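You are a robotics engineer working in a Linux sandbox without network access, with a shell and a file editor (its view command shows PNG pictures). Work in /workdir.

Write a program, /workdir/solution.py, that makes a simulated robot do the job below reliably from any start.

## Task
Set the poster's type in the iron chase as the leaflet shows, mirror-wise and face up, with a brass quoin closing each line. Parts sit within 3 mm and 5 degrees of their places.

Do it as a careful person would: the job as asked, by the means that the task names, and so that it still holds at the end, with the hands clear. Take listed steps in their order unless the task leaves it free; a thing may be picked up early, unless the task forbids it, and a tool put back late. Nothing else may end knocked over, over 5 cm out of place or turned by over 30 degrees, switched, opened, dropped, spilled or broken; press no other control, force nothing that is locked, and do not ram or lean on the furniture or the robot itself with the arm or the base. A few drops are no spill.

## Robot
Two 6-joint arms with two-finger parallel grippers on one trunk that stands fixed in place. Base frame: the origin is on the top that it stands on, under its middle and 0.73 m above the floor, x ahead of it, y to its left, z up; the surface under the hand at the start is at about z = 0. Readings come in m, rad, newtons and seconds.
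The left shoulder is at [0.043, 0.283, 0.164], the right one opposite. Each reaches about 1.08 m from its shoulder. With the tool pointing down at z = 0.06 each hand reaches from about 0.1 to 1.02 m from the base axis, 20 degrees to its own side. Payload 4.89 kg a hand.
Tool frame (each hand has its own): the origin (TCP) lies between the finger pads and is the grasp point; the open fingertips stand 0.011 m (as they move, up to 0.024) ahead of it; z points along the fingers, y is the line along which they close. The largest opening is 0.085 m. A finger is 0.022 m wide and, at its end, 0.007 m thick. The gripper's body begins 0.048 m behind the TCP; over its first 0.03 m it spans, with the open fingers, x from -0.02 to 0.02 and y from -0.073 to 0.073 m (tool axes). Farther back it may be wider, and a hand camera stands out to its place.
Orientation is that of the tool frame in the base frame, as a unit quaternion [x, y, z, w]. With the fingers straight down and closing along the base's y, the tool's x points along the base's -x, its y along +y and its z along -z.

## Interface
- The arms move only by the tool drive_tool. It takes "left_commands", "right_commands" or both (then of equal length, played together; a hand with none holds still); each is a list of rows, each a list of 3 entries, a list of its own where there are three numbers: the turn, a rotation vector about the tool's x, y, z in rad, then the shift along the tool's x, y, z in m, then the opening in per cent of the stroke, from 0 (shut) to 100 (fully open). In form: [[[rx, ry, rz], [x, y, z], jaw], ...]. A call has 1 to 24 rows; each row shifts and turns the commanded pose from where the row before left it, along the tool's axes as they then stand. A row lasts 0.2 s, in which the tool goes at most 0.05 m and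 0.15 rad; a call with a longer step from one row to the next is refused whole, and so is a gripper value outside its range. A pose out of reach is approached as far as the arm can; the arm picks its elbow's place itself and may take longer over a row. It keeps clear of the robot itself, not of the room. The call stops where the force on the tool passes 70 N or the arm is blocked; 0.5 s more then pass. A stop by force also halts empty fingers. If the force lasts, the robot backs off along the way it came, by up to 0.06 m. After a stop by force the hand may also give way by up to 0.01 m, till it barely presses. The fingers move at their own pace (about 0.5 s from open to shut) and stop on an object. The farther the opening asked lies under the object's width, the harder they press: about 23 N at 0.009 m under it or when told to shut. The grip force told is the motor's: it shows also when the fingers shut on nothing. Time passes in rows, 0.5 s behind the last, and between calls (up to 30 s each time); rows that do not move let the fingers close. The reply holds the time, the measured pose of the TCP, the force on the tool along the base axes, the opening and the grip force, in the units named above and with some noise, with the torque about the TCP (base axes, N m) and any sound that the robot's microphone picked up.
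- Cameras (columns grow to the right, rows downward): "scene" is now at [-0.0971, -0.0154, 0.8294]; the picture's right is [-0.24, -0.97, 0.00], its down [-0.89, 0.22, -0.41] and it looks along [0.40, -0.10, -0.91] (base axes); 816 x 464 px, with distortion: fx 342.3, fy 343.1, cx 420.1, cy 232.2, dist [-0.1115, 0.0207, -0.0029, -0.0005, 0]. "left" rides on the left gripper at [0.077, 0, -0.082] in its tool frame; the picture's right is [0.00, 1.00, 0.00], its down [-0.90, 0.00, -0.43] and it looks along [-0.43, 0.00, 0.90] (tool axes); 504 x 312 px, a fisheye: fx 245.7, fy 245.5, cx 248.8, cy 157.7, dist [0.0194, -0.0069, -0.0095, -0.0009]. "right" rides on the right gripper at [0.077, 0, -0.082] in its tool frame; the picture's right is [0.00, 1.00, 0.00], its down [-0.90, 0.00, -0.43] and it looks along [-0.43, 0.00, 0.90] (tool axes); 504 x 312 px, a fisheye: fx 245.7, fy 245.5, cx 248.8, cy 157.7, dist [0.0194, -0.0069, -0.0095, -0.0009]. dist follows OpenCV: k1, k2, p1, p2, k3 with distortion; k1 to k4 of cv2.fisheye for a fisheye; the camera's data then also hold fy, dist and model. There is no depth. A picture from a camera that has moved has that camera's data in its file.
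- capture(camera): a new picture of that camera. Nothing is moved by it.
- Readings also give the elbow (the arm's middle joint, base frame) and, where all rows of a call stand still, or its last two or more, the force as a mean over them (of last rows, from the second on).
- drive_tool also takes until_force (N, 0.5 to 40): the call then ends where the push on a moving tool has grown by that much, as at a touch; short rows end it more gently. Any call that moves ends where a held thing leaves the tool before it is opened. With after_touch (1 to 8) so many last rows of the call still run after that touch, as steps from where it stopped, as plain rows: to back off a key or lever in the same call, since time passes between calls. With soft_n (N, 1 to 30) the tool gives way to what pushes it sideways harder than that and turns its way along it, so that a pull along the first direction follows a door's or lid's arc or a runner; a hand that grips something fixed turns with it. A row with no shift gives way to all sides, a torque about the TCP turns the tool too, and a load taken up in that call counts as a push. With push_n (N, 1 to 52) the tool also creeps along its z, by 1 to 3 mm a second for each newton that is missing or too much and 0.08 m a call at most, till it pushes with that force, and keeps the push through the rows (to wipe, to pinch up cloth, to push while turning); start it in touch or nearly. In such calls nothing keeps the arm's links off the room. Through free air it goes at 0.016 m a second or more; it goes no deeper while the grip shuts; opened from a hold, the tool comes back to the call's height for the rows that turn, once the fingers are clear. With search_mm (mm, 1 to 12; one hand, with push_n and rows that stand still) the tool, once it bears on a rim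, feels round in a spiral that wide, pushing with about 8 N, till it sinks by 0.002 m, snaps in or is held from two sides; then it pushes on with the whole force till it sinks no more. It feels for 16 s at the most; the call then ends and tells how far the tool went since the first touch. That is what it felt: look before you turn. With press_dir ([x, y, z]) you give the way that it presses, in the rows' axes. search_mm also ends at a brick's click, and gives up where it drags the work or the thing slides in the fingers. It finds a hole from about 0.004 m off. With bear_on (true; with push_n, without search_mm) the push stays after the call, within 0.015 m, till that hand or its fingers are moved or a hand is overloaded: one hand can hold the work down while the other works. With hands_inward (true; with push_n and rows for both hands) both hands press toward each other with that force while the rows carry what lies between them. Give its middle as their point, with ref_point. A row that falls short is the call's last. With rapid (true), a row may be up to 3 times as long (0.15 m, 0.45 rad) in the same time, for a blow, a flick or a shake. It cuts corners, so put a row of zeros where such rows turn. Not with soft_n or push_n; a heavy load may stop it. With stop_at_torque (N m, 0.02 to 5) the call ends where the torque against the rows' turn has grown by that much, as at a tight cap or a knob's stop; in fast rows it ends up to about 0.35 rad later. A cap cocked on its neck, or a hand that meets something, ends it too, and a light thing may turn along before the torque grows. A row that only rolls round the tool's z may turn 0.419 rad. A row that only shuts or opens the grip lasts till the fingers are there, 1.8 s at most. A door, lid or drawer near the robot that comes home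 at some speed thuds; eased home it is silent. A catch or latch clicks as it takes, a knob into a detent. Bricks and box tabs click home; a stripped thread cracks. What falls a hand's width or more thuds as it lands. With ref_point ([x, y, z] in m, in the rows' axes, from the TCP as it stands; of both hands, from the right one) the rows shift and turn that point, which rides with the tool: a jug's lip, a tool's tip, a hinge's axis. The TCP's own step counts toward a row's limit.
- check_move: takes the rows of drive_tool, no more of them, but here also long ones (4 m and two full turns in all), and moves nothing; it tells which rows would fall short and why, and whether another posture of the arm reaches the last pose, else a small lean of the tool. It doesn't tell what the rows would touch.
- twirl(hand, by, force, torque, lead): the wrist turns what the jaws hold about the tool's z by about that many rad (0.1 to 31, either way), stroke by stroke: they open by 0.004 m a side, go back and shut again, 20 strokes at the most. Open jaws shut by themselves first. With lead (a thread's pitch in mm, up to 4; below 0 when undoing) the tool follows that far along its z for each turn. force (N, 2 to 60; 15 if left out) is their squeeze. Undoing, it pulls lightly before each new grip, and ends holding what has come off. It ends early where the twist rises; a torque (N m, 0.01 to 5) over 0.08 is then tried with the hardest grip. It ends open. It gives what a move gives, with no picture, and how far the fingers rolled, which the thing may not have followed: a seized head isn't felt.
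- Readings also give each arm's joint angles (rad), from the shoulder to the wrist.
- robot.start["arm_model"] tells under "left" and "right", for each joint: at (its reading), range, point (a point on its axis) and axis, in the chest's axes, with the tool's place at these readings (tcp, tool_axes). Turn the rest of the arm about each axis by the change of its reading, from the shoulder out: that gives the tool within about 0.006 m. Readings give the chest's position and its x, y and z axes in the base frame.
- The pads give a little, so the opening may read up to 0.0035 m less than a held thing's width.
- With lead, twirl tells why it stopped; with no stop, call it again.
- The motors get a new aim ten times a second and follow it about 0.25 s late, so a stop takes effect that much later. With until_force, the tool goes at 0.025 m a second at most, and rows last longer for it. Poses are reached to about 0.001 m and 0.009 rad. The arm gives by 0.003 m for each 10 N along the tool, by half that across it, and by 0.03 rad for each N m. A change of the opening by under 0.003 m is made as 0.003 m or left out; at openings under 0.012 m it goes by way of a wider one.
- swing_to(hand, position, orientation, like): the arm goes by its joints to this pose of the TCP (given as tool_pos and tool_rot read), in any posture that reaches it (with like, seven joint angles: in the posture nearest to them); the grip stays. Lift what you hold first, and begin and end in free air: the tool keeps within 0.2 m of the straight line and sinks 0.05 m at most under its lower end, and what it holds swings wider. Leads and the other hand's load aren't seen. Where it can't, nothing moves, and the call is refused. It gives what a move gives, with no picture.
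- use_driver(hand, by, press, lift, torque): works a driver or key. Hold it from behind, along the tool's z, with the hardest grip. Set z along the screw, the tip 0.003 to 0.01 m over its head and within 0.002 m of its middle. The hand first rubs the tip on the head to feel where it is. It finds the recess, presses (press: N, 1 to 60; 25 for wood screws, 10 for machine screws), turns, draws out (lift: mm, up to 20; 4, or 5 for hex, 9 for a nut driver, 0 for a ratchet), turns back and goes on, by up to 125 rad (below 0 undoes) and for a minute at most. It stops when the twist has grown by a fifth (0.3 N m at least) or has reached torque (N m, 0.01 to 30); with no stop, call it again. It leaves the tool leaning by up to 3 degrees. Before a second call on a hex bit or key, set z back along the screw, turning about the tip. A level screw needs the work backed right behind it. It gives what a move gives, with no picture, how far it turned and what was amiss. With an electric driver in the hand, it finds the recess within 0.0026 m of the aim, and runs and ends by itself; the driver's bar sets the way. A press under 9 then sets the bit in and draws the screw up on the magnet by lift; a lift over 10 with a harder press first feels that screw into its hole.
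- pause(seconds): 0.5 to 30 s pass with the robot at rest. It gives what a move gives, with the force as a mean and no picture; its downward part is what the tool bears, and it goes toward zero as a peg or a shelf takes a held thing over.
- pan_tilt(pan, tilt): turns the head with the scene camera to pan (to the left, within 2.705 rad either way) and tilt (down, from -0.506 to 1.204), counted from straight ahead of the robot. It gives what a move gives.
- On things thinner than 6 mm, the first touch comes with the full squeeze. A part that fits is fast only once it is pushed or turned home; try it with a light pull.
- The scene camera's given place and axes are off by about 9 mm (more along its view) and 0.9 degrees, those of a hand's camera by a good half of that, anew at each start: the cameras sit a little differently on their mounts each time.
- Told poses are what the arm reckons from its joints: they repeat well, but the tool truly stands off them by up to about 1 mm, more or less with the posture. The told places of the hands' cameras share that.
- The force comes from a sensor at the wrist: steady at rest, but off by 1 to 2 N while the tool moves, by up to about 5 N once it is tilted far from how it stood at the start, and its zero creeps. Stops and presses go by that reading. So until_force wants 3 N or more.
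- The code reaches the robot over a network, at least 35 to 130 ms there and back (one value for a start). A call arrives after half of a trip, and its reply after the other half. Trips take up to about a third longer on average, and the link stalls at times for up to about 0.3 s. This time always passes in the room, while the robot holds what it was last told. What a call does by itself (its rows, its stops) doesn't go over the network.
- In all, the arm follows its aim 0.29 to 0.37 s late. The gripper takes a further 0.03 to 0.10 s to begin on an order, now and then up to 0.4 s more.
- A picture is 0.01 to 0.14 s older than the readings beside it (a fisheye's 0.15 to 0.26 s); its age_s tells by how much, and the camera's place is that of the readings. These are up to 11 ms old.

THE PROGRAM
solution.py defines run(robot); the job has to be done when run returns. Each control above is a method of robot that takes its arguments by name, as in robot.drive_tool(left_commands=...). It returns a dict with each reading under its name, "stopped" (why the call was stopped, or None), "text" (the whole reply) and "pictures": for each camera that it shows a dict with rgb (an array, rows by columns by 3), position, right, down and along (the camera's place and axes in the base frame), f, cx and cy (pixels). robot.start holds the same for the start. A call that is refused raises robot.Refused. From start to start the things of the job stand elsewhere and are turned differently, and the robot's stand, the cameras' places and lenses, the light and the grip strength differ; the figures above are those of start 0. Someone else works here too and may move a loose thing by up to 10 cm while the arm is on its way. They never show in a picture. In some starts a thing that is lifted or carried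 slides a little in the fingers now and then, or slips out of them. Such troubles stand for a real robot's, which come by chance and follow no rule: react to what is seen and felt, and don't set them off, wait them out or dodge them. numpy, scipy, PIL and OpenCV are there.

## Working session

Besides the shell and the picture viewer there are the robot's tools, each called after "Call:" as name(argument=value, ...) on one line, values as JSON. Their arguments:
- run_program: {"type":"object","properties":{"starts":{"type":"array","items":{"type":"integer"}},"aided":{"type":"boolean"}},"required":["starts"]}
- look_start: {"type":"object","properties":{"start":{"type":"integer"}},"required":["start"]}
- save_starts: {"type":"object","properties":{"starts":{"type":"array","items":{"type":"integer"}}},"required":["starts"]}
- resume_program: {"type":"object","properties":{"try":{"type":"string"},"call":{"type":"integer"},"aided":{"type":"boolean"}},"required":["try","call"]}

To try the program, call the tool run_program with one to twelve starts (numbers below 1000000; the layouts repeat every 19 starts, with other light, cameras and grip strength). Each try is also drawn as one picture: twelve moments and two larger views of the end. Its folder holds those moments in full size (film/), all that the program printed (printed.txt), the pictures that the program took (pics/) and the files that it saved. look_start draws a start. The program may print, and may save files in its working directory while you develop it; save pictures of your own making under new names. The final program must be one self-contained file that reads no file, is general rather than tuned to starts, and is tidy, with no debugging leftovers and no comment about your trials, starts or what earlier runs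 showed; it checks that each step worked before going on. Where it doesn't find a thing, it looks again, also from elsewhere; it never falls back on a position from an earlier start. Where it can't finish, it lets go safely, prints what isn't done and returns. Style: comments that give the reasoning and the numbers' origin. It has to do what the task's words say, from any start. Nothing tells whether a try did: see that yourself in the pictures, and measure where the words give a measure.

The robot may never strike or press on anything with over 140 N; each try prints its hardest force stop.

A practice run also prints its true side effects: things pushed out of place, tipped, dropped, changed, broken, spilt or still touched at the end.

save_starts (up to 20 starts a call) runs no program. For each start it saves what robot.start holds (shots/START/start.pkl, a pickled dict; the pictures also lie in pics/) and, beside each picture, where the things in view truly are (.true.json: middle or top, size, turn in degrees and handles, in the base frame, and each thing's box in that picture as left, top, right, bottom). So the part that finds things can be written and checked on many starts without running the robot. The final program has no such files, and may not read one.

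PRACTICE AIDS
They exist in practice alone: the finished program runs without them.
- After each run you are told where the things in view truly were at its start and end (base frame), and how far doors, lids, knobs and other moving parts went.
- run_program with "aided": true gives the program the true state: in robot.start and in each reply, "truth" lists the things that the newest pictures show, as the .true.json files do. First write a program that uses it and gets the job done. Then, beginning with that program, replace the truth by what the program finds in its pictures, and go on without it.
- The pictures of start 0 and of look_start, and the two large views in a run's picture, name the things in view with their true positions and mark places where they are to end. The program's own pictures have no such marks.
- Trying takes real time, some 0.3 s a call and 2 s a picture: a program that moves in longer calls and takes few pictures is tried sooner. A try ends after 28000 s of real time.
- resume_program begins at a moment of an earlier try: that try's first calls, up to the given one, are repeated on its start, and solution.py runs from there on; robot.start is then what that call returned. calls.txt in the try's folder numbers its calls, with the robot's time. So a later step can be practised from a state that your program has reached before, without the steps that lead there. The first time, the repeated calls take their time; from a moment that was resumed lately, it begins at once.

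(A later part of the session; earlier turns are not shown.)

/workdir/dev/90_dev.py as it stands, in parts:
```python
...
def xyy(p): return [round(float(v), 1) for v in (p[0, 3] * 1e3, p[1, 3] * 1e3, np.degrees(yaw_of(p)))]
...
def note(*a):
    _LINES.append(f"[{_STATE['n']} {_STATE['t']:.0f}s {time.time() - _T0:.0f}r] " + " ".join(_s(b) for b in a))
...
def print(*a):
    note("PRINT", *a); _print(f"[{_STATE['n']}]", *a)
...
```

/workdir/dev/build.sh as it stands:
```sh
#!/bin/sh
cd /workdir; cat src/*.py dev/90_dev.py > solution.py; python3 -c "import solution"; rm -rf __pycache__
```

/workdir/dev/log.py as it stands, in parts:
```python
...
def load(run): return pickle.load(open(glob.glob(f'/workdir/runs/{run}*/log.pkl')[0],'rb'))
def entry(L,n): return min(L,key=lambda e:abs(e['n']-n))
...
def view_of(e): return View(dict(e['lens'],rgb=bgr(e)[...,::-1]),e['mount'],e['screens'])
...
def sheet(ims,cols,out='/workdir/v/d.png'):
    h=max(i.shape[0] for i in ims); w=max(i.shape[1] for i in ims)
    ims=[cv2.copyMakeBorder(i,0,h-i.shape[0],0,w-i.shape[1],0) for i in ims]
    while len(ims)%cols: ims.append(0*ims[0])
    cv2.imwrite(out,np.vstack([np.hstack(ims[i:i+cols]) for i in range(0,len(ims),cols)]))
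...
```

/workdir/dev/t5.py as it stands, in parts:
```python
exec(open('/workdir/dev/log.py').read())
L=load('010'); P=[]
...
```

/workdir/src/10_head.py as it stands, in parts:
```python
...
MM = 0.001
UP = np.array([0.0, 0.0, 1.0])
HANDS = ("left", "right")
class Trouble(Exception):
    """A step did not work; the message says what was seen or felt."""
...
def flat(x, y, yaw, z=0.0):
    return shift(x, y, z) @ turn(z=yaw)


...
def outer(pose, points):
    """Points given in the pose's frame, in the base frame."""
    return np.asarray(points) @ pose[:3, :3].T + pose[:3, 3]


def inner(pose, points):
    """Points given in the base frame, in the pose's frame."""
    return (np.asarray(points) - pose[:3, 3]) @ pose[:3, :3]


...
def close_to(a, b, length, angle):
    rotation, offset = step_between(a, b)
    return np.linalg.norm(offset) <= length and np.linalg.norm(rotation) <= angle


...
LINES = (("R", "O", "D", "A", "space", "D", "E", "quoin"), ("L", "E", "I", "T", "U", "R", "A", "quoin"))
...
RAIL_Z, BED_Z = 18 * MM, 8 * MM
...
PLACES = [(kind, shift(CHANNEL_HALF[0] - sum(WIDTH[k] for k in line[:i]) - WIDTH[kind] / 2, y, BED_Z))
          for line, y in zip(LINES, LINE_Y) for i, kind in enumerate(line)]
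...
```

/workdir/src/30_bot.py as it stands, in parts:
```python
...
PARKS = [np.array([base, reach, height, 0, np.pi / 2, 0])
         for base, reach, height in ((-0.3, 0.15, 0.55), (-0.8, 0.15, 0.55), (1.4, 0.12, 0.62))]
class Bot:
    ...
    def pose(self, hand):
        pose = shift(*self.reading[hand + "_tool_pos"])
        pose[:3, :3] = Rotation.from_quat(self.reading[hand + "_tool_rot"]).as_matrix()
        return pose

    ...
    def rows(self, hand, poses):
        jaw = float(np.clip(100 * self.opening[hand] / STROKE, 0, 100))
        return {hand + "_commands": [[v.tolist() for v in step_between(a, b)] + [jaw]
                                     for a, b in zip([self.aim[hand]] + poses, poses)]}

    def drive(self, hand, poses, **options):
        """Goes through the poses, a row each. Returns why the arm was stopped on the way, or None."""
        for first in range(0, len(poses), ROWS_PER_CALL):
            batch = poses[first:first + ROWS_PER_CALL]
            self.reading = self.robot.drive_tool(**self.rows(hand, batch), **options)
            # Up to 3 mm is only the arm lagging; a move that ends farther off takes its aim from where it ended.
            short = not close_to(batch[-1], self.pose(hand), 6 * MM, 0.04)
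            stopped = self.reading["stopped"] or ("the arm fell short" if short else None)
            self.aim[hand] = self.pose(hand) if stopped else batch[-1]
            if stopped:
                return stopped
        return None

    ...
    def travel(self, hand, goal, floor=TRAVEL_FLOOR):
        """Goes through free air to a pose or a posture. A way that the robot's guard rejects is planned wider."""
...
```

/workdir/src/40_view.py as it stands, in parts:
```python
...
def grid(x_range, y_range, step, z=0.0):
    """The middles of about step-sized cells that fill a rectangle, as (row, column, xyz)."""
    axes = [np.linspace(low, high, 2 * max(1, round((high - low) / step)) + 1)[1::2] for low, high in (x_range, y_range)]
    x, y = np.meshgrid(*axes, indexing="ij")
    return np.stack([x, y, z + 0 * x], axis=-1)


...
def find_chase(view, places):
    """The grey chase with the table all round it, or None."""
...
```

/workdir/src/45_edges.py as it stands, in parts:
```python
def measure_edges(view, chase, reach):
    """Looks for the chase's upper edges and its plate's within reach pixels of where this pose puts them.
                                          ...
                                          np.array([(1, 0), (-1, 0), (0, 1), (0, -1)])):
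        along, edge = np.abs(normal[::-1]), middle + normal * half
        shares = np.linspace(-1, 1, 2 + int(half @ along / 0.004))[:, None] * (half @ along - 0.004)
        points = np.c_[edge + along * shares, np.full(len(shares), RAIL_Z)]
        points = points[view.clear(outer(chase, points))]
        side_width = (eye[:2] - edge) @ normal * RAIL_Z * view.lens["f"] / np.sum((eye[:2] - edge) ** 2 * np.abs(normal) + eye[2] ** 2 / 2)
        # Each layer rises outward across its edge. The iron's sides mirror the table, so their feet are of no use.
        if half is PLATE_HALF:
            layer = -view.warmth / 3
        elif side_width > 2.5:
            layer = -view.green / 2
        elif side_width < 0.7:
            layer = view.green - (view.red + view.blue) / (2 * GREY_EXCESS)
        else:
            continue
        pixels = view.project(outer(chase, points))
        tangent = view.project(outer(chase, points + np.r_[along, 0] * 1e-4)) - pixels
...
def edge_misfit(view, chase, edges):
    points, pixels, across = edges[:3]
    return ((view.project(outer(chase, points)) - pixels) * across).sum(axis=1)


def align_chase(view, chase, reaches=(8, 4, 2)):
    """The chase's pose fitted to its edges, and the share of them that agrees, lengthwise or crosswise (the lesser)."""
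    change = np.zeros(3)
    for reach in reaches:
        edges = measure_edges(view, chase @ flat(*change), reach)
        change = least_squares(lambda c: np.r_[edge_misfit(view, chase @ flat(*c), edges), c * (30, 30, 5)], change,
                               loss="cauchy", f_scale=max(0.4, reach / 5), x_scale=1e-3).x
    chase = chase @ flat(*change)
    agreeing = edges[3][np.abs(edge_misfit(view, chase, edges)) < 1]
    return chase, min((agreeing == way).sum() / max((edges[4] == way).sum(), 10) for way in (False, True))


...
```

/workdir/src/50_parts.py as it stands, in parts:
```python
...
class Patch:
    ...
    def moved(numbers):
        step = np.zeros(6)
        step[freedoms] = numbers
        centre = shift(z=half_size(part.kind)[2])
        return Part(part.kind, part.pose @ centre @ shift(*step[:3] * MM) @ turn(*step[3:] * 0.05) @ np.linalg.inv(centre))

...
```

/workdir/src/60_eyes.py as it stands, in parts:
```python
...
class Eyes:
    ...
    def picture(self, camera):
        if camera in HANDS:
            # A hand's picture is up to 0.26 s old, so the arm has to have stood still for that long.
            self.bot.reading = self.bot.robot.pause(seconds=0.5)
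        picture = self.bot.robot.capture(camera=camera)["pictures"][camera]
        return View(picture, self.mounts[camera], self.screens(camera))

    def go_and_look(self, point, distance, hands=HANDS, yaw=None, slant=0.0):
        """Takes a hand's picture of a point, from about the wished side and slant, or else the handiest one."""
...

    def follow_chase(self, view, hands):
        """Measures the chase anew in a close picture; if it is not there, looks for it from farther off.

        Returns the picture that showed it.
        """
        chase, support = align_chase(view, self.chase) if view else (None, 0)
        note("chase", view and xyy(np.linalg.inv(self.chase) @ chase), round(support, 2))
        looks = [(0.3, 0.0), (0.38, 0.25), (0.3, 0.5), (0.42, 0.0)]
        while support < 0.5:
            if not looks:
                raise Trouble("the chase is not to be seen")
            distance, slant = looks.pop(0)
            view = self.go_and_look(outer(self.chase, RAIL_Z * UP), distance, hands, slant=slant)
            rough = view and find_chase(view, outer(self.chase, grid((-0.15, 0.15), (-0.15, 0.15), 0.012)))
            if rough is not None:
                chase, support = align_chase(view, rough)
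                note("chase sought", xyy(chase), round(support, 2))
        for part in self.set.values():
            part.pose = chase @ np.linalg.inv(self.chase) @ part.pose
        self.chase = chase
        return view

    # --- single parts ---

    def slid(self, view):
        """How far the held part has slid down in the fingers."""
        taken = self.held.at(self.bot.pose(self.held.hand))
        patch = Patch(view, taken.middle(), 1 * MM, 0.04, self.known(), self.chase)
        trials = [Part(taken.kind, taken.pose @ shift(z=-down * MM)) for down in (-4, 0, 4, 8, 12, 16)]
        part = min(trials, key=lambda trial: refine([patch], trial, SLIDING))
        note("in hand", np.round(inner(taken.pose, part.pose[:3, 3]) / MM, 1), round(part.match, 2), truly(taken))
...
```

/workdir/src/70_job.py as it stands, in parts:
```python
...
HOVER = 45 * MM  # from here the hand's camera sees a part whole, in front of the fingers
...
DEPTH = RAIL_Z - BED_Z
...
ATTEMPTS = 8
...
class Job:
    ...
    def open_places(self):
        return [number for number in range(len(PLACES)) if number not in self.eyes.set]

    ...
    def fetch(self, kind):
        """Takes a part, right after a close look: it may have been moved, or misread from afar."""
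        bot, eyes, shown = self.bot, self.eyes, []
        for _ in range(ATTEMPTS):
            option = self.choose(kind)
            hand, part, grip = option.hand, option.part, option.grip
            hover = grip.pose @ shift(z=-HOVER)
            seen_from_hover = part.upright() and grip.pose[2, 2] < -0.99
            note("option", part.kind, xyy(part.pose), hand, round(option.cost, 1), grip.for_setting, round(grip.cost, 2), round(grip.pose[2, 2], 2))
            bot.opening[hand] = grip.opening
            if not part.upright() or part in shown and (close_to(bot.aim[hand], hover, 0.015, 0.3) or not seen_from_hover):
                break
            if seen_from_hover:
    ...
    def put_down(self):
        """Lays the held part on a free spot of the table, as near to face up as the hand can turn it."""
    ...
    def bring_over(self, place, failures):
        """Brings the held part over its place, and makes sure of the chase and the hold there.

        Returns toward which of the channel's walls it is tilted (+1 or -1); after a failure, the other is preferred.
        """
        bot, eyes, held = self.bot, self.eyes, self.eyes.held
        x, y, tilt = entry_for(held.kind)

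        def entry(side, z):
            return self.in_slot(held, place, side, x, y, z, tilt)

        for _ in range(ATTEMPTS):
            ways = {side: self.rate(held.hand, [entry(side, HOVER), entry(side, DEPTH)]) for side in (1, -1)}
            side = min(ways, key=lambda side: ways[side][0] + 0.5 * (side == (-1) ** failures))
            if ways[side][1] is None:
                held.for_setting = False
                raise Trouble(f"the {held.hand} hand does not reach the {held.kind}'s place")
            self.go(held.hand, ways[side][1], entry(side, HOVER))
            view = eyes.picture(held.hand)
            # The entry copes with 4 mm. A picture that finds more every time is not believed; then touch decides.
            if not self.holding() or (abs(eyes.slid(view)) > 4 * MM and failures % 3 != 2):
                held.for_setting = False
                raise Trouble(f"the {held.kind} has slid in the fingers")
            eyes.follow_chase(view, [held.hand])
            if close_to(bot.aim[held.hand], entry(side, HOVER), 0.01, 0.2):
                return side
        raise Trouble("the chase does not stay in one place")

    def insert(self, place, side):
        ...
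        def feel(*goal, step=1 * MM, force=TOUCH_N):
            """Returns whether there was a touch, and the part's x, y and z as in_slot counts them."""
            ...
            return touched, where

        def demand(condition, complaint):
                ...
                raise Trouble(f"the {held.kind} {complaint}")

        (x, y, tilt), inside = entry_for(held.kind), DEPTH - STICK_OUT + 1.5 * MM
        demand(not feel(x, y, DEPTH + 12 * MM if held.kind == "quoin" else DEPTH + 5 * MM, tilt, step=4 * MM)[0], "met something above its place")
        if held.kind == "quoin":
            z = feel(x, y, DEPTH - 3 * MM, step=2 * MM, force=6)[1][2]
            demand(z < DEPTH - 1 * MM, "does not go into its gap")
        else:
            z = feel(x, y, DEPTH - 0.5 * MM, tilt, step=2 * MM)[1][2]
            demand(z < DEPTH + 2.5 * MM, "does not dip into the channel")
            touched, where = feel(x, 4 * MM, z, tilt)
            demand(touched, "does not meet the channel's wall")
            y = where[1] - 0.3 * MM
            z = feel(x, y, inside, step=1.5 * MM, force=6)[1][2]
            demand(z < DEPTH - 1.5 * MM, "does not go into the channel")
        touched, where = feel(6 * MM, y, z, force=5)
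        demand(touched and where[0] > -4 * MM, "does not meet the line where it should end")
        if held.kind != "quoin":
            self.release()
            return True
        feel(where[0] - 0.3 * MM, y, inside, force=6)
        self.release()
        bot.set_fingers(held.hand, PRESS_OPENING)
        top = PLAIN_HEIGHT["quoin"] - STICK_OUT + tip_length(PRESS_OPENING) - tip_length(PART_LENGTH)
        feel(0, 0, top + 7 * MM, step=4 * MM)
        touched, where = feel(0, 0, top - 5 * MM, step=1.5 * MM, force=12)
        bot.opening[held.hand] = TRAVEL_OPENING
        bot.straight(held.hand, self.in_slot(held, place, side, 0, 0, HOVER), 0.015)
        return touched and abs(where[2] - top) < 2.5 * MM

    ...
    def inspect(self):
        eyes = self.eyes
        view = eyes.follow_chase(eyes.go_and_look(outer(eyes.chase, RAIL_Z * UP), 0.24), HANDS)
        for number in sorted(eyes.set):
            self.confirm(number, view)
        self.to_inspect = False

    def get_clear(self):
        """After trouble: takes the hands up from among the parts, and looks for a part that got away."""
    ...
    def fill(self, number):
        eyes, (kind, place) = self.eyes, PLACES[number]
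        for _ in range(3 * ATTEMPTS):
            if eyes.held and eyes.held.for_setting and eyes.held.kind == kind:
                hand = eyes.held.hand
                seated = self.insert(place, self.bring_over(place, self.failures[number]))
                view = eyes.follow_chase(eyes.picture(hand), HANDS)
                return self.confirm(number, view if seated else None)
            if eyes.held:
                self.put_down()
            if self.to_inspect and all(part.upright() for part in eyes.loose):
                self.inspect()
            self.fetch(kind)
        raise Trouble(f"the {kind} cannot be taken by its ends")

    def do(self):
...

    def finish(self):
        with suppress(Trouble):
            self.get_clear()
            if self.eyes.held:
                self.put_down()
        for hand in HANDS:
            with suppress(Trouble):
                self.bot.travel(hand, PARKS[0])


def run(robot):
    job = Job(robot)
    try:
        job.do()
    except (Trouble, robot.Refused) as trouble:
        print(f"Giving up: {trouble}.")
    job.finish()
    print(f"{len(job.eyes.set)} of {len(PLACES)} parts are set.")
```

```bash
cd /workdir && cat dev/log.py dev/lib.py; grep -v " seen " runs/012_start6/notes.txt | sed -n 95,150p | cut -c1-220
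```

```text
exec(open('/workdir/dev/lib.py').read())
def note(*a): print(*a)
def truly(p): return ''
def load(run): return pickle.load(open(glob.glob(f'/workdir/runs/{run}*/log.pkl')[0],'rb'))
def entry(L,n): return min(L,key=lambda e:abs(e['n']-n))
def bgr(e): return cv2.imdecode(e['png'],1)
def view_of(e): return View(dict(e['lens'],rgb=bgr(e)[...,::-1]),e['mount'],e['screens'])
def parts(l): return [Part(*a) for a in l]
def draw(v,ps,scale=2,im=None,colour=(255,255,0)):
    if im is None: im=cv2.resize(v.lens['rgb'][...,::-1],None,fx=scale,fy=scale,interpolation=cv2.INTER_CUBIC)
    for p in ps:
        c=np.rint((v.project(p.corners())+.5)*scale-.5).astype(np.int32)
        cv2.polylines(im,[c[[1,3,7,5]]],True,colour,1)
        for k in (0,2,4,6): cv2.line(im,tuple(map(int,c[k])),tuple(map(int,c[k+1])),colour,1)
        u=v.project(outer(p.pose,[(0,.021,.023),(0,.035,.023)]))*scale
        cv2.line(im,*[tuple(map(int,a)) for a in u],(0,0,255),1)
        cv2.putText(im,f'{p.kind[:2]} {p.match:.2f}',tuple(map(int,u[1])),0,.45,(255,255,255),1)
    return im
def sheet(ims,cols,out='/workdir/v/d.png'):
    h=max(i.shape[0] for i in ims); w=max(i.shape[1] for i in ims)
    ims=[cv2.copyMakeBorder(i,0,h-i.shape[0],0,w-i.shape[1],0) for i in ims]
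    while len(ims)%cols: ims.append(0*ims[0])
    cv2.imwrite(out,np.vstack([np.hstack(ims[i:i+cols]) for i in range(0,len(ims),cols)]))
if __name__=='__main__' and sys.argv[0].endswith('log.py'):
    L=load(sys.argv[1]); ims=[]; sc=float(sys.argv[2])
    for n in sys.argv[3:]:
        e=entry(L,int(n)); v=view_of(e); ps=[]
        if e['held']: ps=[Part(e['held']['kind'],e['tool'][e['held']['hand']]@np.linalg.inv(e['held']['hold']))]
        im=draw(v,ps,sc); cv2.putText(im,str(e['n']),(5,15),0,.5,(255,255,255),1); ims.append(im)
    sheet(ims,2 if sc>1.2 else 3)
import sys,json,glob,time,pickle
exec(''.join(open(f).read() for f in sorted(glob.glob('/workdir/src/*.py'))))
def kind_of(n): return 'space' if 'space' in n else 'quoin' if 'quoin' in n else n.split()[1].upper()
def things(s):
    out={}
    for f in glob.glob(f'shots/{s}/pics/*.true.json'):
        for t in json.load(open(f))['things']: out[(t['name'],tuple(t['centre']))]=t
    return list(out.values())
def truth(s):
    T=things(s); ch=[t for t in T if 'chase' in t['name']][0]; C=flat(*ch['centre'][:2],np.radians(ch['yaw']))
    return C,[(kind_of(t['name']),flat(*t['centre'][:2],np.radians(t['yaw']))) for t in T if t is not ch and ('block' in t['name'] or 'quoin' in t['name'])]
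def start(s): return pickle.load(open(f'shots/{s}/start.pkl','rb'))
def xyy(p): return np.round([p[0,3]*1e3,p[1,3]*1e3,np.degrees(yaw_of(p))],1)
[288 380s 308r] in hand [-0.  -0.  -0.2] 0.93 TRUE d [0.9 0.3 0.2] yaw 0 tilt 7
[288 380s 308r] chase (0.4 -0 0.2) 0.4
[296 387s 316r] chase sought (348.4 -38.6 -93.7) 1
[296 387s 316r] PRINT Trying again: the chase does not stay in one place.
[296 387s 316r] ===== D
[300 391s 320r] in hand [-0.  -0.   0.1] 0.93 TRUE d [1.3 0.2 0.2] yaw 0 tilt 8
[300 391s 320r] chase (0.3 0.5 0.2) 0.4
[304 395s 324r] chase sought (348.8 -38.5 -93.6) 1
[308 399s 328r] in hand [ 0.  -0.  -0.3] 0.93 TRUE d [ 1.  -0.1  0. ] yaw 0 tilt 8
[308 399s 328r] chase (2.3 0.1 0.1) 0.3
[312 402s 333r] chase sought (348.7 -38.7 -93.6) 1
[316 406s 336r] in hand [ 0.  -0.  -0.1] 0.93 TRUE d [ 0.9 -0.4  0.5] yaw 0 tilt 7
[316 406s 336r] chase (2.1 0.1 0) 0.3
[320 410s 340r] chase sought (349 -38.9 -93.6) 1
[324 414s 344r] in hand [ 0.  -0.   0.1] 0.93 TRUE d [1.5 0.3 0.6] yaw 0 tilt 7
[324 414s 344r] chase (0 -0 0.1) 0.3
[328 418s 348r] chase sought (348.6 -38.4 -93.7) 1
[332 421s 352r] in hand [-0.   0.   0.2] 0.93 TRUE d [1.2 0.1 0.2] yaw 0 tilt 8
[332 421s 352r] chase (0.8 0.4 0.1) 0.3
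[336 425s 356r] chase sought (348.9 -38.8 -93.6) 1
[340 429s 360r] in hand [ 0.  -0.  -0.2] 0.93 TRUE d [0.7 0.2 0.1] yaw -0 tilt 8
[340 429s 360r] chase (2 -0.1 0.1) 0.3
[344 433s 364r] chase sought (348.6 -38.6 -93.6) 1
[348 436s 368r] in hand [ 0.  -0.  -0.4] 0.93 TRUE d [1.6 0.  0.1] yaw 0 tilt 8
[348 436s 368r] chase (0.6 0 0.1) 0.3
[352 440s 372r] chase sought (348.8 -38.6 -93.6) 1
[356 444s 375r] in hand [-0.   0.   0.2] 0.93 TRUE d [1.  0.5 0.1] yaw 0 tilt 8
[356 444s 375r] chase (0.4 0.3 0) 0.3
[360 448s 380r] chase sought (348.8 -38.6 -93.6) 1
[360 448s 380r] PRINT Trying again: the chase does not stay in one place.
[360 448s 380r] ===== D
[364 452s 383r] in hand [-0.   0.   0.4] 0.94 TRUE d [0.7 0.6 0.3] yaw 0 tilt 7
[364 452s 383r] chase (0.1 -0.3 0.2) 0.3
[372 458s 391r] chase sought (348.2 -38.7 -93.7) 1
[376 462s 395r] in hand [-0.  0. -0.] 0.94 TRUE d [0.7 0.  0.7] yaw 0 tilt 7
[376 462s 395r] chase (0.2 0.2 0.2) 0.4
[384 469s 402r] chase sought (348.6 -38.7 -93.7) 1
[388 473s 406r] in hand [-0.   0.  -0.2] 0.93 TRUE d [ 1.5 -0.2  0.6] yaw 0 tilt 7
[388 473s 406r] chase (0.4 -0.2 0.2) 0.4
[396 479s 414r] chase sought (348.4 -38.8 -93.7) 1
[400 483s 418r] in hand [ 0.  -0.   0.2] 0.93 TRUE d [ 1.  -0.1  0.4] yaw 0 tilt 7
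[400 483s 418r] chase (-0 -0.1 0.3) 0.4
[404 486s 421r] chase sought (345.8 -80.7 -93.7) 0.09
[408 490s 425r] chase sought (348.6 -38.6 -93.7) 1
[412 493s 429r] in hand [-0.   0.   0.3] 0.94 TRUE d [0.6 0.  0.1] yaw 0 tilt 7
[412 493s 429r] chase (0 -0.1 0.3) 0.4
[416 496s 433r] chase sought (346.5 -69.7 -93.6) 0.2
[420 500s 436r] chase sought (348.5 -38.6 -93.7) 1
[424 504s 439r] in hand [ 0.  -0.   0.2] 0.94 TRUE d [ 0.9  0.  -0. ] yaw 0 tilt 7
[424 504s 439r] chase (0.2 -0.1 0.3) 0.4
[428 507s 442r] chase sought (346.2 -71.7 -93.7) 0.17
[432 510s 446r] chase sought (348.2 -38.8 -93.6) 1
[436 514s 449r] in hand [ 0.  -0.   0.2] 0.94 TRUE d [ 1.5 -0.3  0.1] yaw 0 tilt 7
[436 514s 449r] chase (-0.1 0.3 0.2) 0.4
[440 517s 452r] chase sought (345.7 -81 -93.6) 0.08
[444 521s 456r] chase sought (348.4 -38.5 -93.7) 1
```

```bash
cd /workdir && cat > dev/t6.py <<'EOF'
exec(open('/workdir/dev/log.py').read().split("if __name__")[0])
L=load(sys.argv[1]); ims=[]; sc=2
for n in sys.argv[2:]:
    e=entry(L,int(n)); v=view_of(e)
    ch,sup=align_chase(v,e['chase'])
    im=cv2.resize(v.lens['rgb'][...,::-1],None,fx=sc,fy=sc,interpolation=cv2.INTER_CUBIC)
    ed=measure_edges(v,ch,2); mis=edge_misfit(v,ch,ed)
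    for p,m,c in zip(ed[1],mis,ed[3]):
        cv2.circle(im,tuple(np.int32((p+.5)*sc-.5)),2,(0,0,255) if abs(m)>1 else (255,0,255) if c else (255,255,0),-1)
    cv2.putText(im,f"{e['n']} {sup:.2f}",(5,15),0,.5,(255,255,255),1); ims.append(im)
    print(n,sup,xyy(np.linalg.inv(e['chase'])@ch),np.round(inner(ch,v.eye),3),ed[4].sum(),ed[3].sum())
sheet(ims,2)
EOF
python3 dev/t6.py 012_start6 288 308 404 416
```

```text
288 0.4 [ 0.4 -0.   0.2] [0.024 0.02  0.147] 7 4
308 0.3 [2.3 0.1 0.1] [0.022 0.039 0.148] 6 3
404 1.0 [-0.4  0.   0.1] [-0.    -0.004  0.304] 26 26
416 1.0 [-0.1 -0.1  0. ] [-0.    -0.004  0.304] 26 26
```

View /workdir/v/d.png

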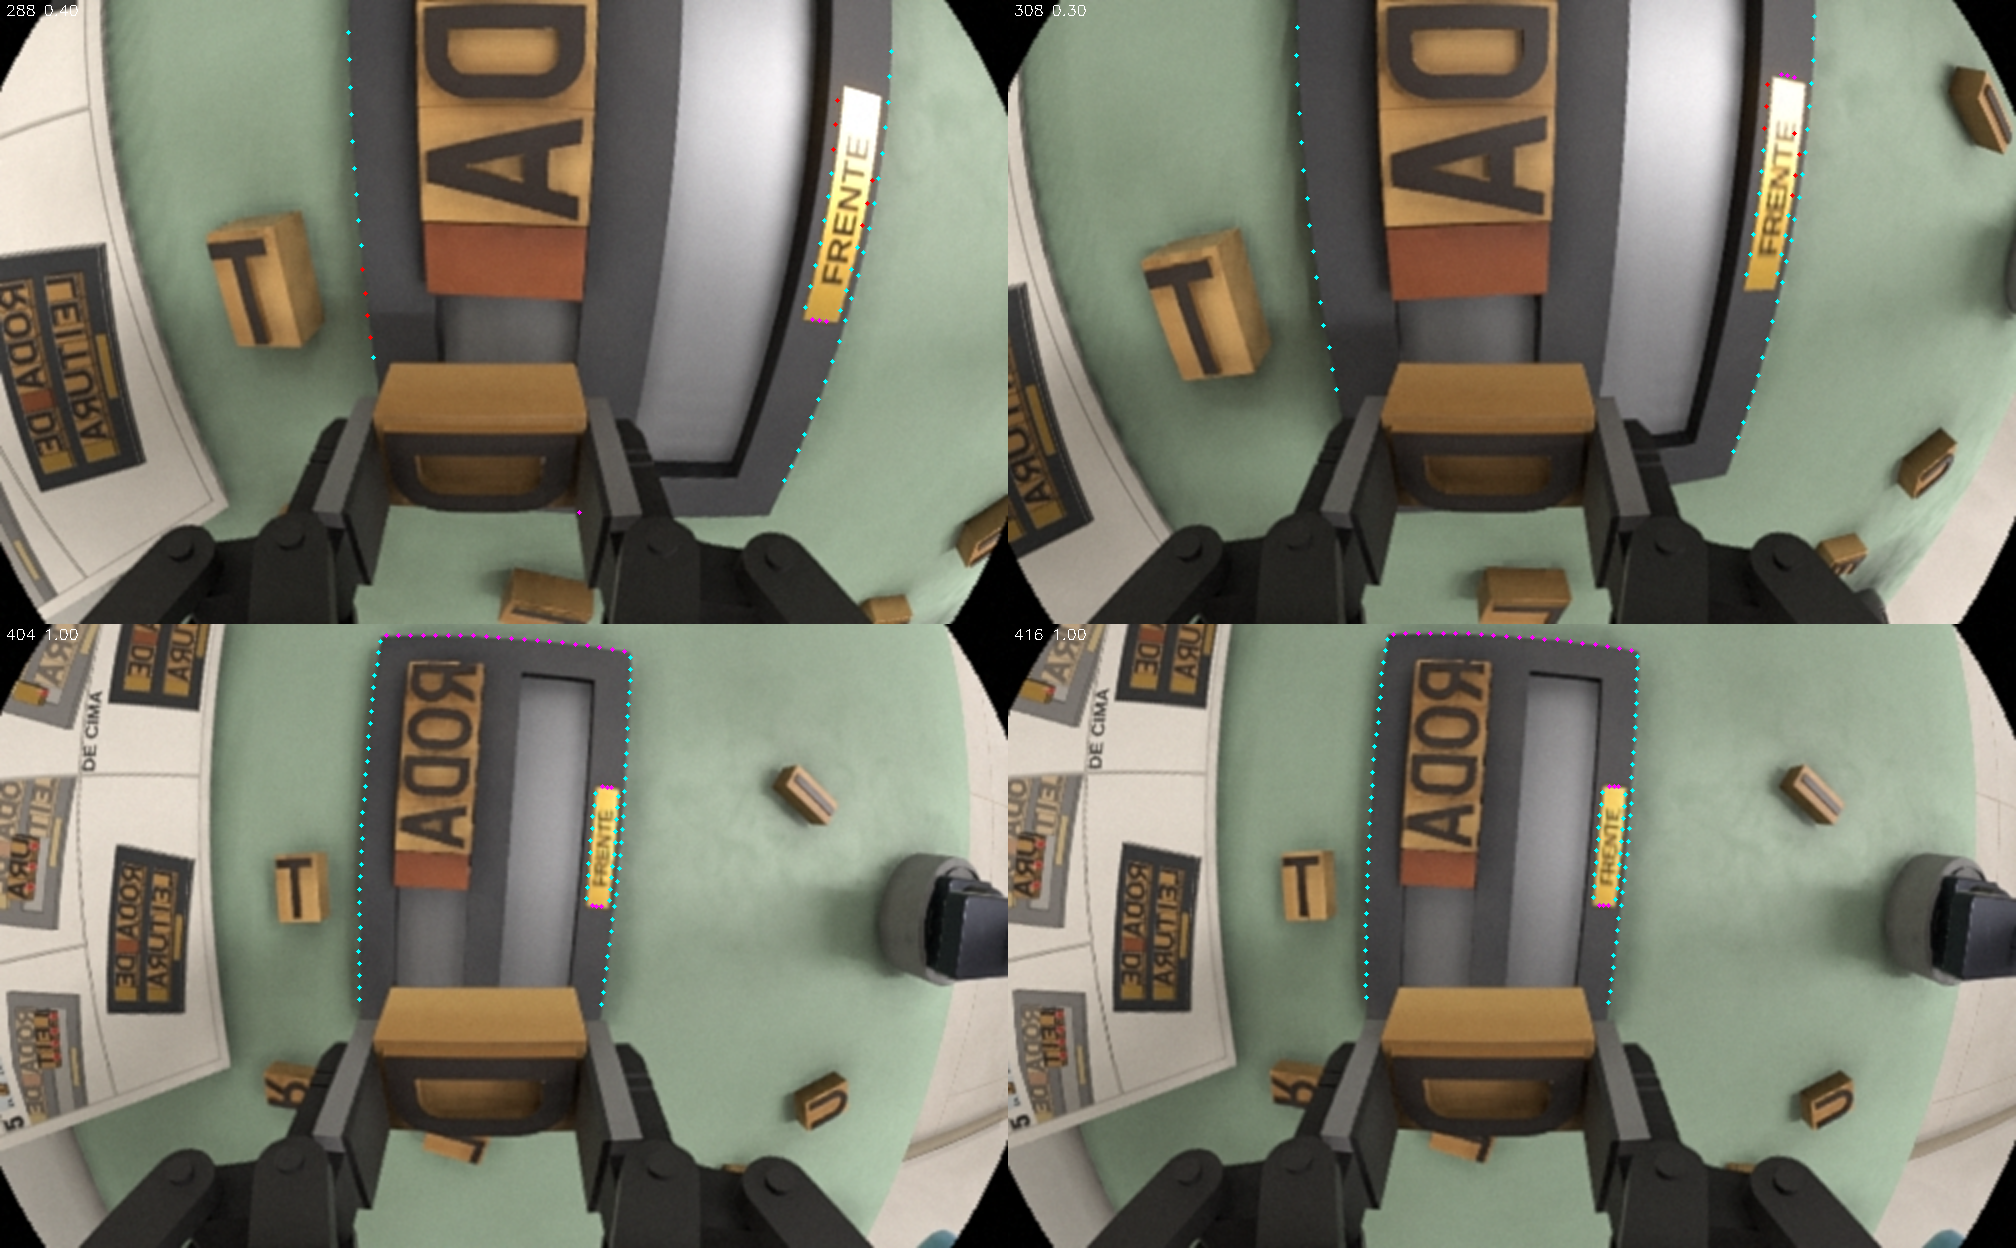

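```bash
cd /workdir && cat > dev/t7.py <<'EOF'
# chase alignment over all close pictures of runs, against the truth
exec(open('/workdir/dev/log.py').read().split("if __name__")[0])
for run in sys.argv[1:]:
    L=load(run); s=int(run.split('start')[1])%19; rows=[]
    T=[t for e in L for t in (e['truth'] or []) if 'chase' in t['name']][0]; C=flat(*T['centre'][:2],np.radians(T['yaw']))
    for e in L:
        if e['camera']=='scene' or e['chase'] is None or not np.any(e['mount']): continue
        v=view_of(e); p=inner(C,e['tool'][e['camera']][:3,3])
        if abs(p[0])>.11 or abs(abs(p[1])-.0325)>.012 or p[2]>.11: continue
        ch,sup=align_chase(v,e['chase'])
        rows.append((e['n'],sup,*xyy(np.linalg.inv(C)@ch),e['held'] is not None))
    R=np.array(rows); print(run,len(R),'sup min',R[:,1].min().round(2),np.percentile(R[:,1],[10,50]).round(2),'mean',R[:,2:5].mean(0).round(2),'sd',R[:,2:5].std(0).round(2),'max',np.abs(R[:,2:5]).max(0))
    print(R[R[:,1]<.7][:8].round(2))
EOF
python3 dev/t7.py 012_start6 012_start3 012_start10
sed -i 's|layer = -view.warmth / 3|layer = -view.red / 3|' src/45_edges.py
python3 dev/t7.py 012_start6 012_start3 012_start10
```

```text
012_start6 73 sup min 0.2 [0.3 0.3] mean [-0.75 -0.41  0.48] sd [0.72 0.23 0.1 ] max [1.5 0.8 0.6]
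[[110.    0.5  -1.2  -0.3   0.4   1. ]
 [204.    0.3   0.6  -0.5   0.5   1. ]
 [216.    0.3   0.5  -0.5   0.6   1. ]
 [228.    0.4  -1.5  -0.6   0.6   1. ]
 [240.    0.3   0.7  -0.7   0.5   1. ]
 [252.    0.3   0.7  -0.6   0.6   1. ]
 [264.    0.3  -0.9  -0.7   0.5   1. ]
 [276.    0.3  -1.4  -0.7   0.6   1. ]]
012_start3 33 sup min 0.4 [0.53 0.89] mean [-0.71 -0.79 -0.09] sd [0.27 0.31 0.07] max [1.3 1.3 0.2]
[[ 7.60e+01  6.10e-01 -2.00e-01 -1.00e+00 -1.00e-01  1.00e+00]
 [ 1.09e+02  5.10e-01 -1.10e+00 -7.00e-01 -1.00e-01  0.00e+00]
 [ 2.83e+02  6.40e-01 -2.00e-01 -4.00e-01 -1.00e-01  1.00e+00]
 [ 3.31e+02  5.00e-01 -1.20e+00 -4.00e-01 -1.00e-01  0.00e+00]
 [ 4.52e+02  4.00e-01 -9.00e-01 -4.00e-01  0.00e+00  1.00e+00]
 [ 4.60e+02  5.00e-01 -5.00e-01 -8.00e-01  0.00e+00  1.00e+00]]
012_start10 33 sup min 0.55 [0.71 0.9 ] mean [ 0.52 -0.02 -0.02] sd [0.4  0.46 0.07] max [1.7 0.9 0.2]
[[ 2.86e+02  5.50e-01  5.00e-01 -7.00e-01 -1.00e-01  1.00e+00]
 [ 3.10e+02  5.50e-01  2.00e-01 -4.00e-01 -1.00e-01  1.00e+00]]
012_start6 73 sup min 0.4 [0.5 0.6] mean [-0.62 -0.58  0.39] sd [0.29 0.25 0.08] max [1.2 1.  0.6]
[[ 1.10e+02  5.00e-01 -1.20e+00 -3.00e-01  4.00e-01  1.00e+00]
 [ 2.04e+02  6.00e-01 -4.00e-01 -6.00e-01  4.00e-01  1.00e+00]
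 [ 2.16e+02  5.00e-01 -4.00e-01 -8.00e-01  4.00e-01  1.00e+00]
 [ 2.28e+02  4.00e-01 -1.20e+00 -8.00e-01  4.00e-01  1.00e+00]
 [ 2.40e+02  5.00e-01 -2.00e-01 -9.00e-01  4.00e-01  1.00e+00]
 [ 2.52e+02  5.00e-01 -3.00e-01 -9.00e-01  5.00e-01  1.00e+00]
 [ 2.64e+02  6.00e-01 -4.00e-01 -9.00e-01  4.00e-01  1.00e+00]
 [ 2.76e+02  6.00e-01 -6.00e-01 -9.00e-01  4.00e-01  1.00e+00]]
012_start3 33 sup min 0.4 [0.53 0.89] mean [-0.72 -0.8  -0.1 ] sd [0.28 0.32 0.07] max [1.4 1.3 0.2]
[[ 7.60e+01  6.10e-01 -2.00e-01 -1.00e+00 -1.00e-01  1.00e+00]
 [ 1.09e+02  5.10e-01 -1.00e+00 -7.00e-01 -1.00e-01  0.00e+00]
 [ 2.83e+02  6.40e-01 -2.00e-01 -4.00e-01 -1.00e-01  1.00e+00]
 [ 3.31e+02  5.00e-01 -1.40e+00 -4.00e-01 -1.00e-01  0.00e+00]
 [ 4.52e+02  4.00e-01 -1.00e+00 -5.00e-01  0.00e+00  1.00e+00]
 [ 4.60e+02  5.00e-01 -6.00e-01 -8.00e-01  0.00e+00  1.00e+00]]
012_start10 33 sup min 0.55 [0.71 0.89] mean [ 0.51 -0.03 -0.02] sd [0.42 0.47 0.09] max [1.8 0.9 0.2]
[[ 2.86e+02  5.50e-01  5.00e-01 -7.00e-01 -1.00e-01  1.00e+00]
 [ 3.10e+02  5.50e-01  2.00e-01 -4.00e-01 -1.00e-01  1.00e+00]]
```

```bash
cd /workdir && python3 - <<'EOF'
import re
def sub(f,a,b):
    s=open(f).read(); assert s.count(a)==1,(f,a,s.count(a)); open(f,'w').write(s.replace(a,b))
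sub('src/45_edges.py','max((edges[4] == way).sum(), 10)','max((edges[4] == way).sum(), 6)')
s=open('src/60_eyes.py').read()
a=s.index('    def follow_chase'); b=s.index('    # --- single parts ---')
s=s[:a]+'''    def measure_chase(self, view, guess):
        """Measures the chase anew, and tells whether the picture bears the guess out."""
        chase, support = align_chase(view, guess)
        note("chase", xyy(np.linalg.inv(self.chase) @ chase), round(support, 2))
        if support < 0.45:  # a wrong pose gives up to 0.3
            return False
        for part in self.set.values():
            part.pose = chase @ np.linalg.inv(self.chase) @ part.pose
        self.chase = chase
        return True

    def view_chase(self, hands=HANDS):
        """A picture of the whole chase, which is measured in it, and sought if it has been moved."""
        for distance, slant in ((0.25, 0.0), (0.34, 0.25), (0.3, 0.5), (0.42, 0.0)):
            view = self.go_and_look(outer(self.chase, RAIL_Z * UP), distance, hands, slant=slant)
            if view and self.measure_chase(view, self.chase):
                return view
            guess = view and find_chase(view, outer(self.chase, grid((-0.15, 0.15), (-0.15, 0.15), 0.012)))
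            if guess is not None:
                self.measure_chase(view, guess)  # the next picture is aimed at it and has to agree
        raise Trouble("the chase is not to be seen")

'''+s[b:]
open('src/60_eyes.py','w').write(s)

sub('src/30_bot.py','''            # Up to 3 mm is only the arm lagging; a move that ends farther off takes its aim from where it ended.
            short = not close_to(batch[-1], self.pose(hand), 6 * MM, 0.04)
            stopped = self.reading["stopped"] or ("the arm fell short" if short else None)
''','''            stopped = self.reading["stopped"]
            if not stopped and not close_to(batch[-1], self.pose(hand), 4 * MM, 0.04):
                self.reading = self.robot.pause(seconds=0.5)  # it may only be lagging
                stopped = None if close_to(batch[-1], self.pose(hand), 6 * MM, 0.04) else "the arm fell short"
''')
f='src/70_job.py'
sub(f,'''        for _ in range(ATTEMPTS):
            ways = {side''','''        for attempt in range(ATTEMPTS):
            ways = {side''')
sub(f,'''            eyes.follow_chase(view, [held.hand])
            if close_to(bot.aim[held.hand], entry(side, HOVER), 0.01, 0.2):
                return side
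''','''            # From here the chase's ends may be out of sight; then a look from farther off has to do.
            if not eyes.measure_chase(view, eyes.chase) and attempt == 0:
                eyes.view_chase([held.hand])
            if close_to(bot.aim[held.hand], entry(side, HOVER), 0.01, 0.2):
                return side
''')
sub(f,'''            z = feel(x, y, DEPTH - 0.5 * MM, tilt, step=2 * MM)[1][2]
''','''            touched, where = feel(x, y, DEPTH - 2 * MM, tilt, step=2 * MM)
            z = where[2] + 0.5 * MM * touched  # dragging on the rail would feel like the wall
''')
sub(f,'demand(z < DEPTH + 2.5 * MM, "does not dip','demand(z < DEPTH + 3 * MM, "does not dip')
sub(f,'''        touched, where = feel(0, 0, top - 5 * MM, step=1.5 * MM, force=12)
''','''        z = feel(0, 0, top - 5 * MM, step=1.5 * MM, force=12)[1][2]
''')
sub(f,'return touched and abs(where[2] - top) < 2.5 * MM','return abs(z - top) < 2.5 * MM')
sub(f,'''        view = eyes.follow_chase(eyes.go_and_look(outer(eyes.chase, RAIL_Z * UP), 0.24), HANDS)
''','''        view = eyes.view_chase()
''')
sub(f,'''                view = eyes.follow_chase(eyes.picture(hand), HANDS)
''','''                view = eyes.picture(hand)
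                if not eyes.measure_chase(view, eyes.chase):
                    view = eyes.view_chase()
''')
sub(f,'''    def finish(self):
        with suppress(Trouble):
            self.get_clear()
            if self.eyes.held:
                self.put_down()
        for hand in HANDS:
            with suppress(Trouble):
                self.bot.travel(hand, PARKS[0])
''','''    def finish(self):
        """Lays down what a hand still holds, and takes both hands up and away."""
        for _ in range(2):
            with suppress(Trouble, self.bot.robot.Refused):
                self.get_clear()
                if self.eyes.held:
                    self.put_down()
        for hand in HANDS:
            with suppress(Trouble, self.bot.robot.Refused):
                self.bot.travel(hand, PARKS[0])
''')
sub(f,'''    print(f"{len(job.eyes.set)} of {len(PLACES)} parts are set.")
''','''    left = [f"{PLACES[number][0]} (line {1 + (number >= len(LINES[0]))})" for number in job.open_places()]
    print(f"Not set: {', '.join(left)}." if left else "Both lines are set and closed.")
''')
EOF
grep -n follow_chase src/*.py; sh dev/build.sh
```

```text
(no output)
```

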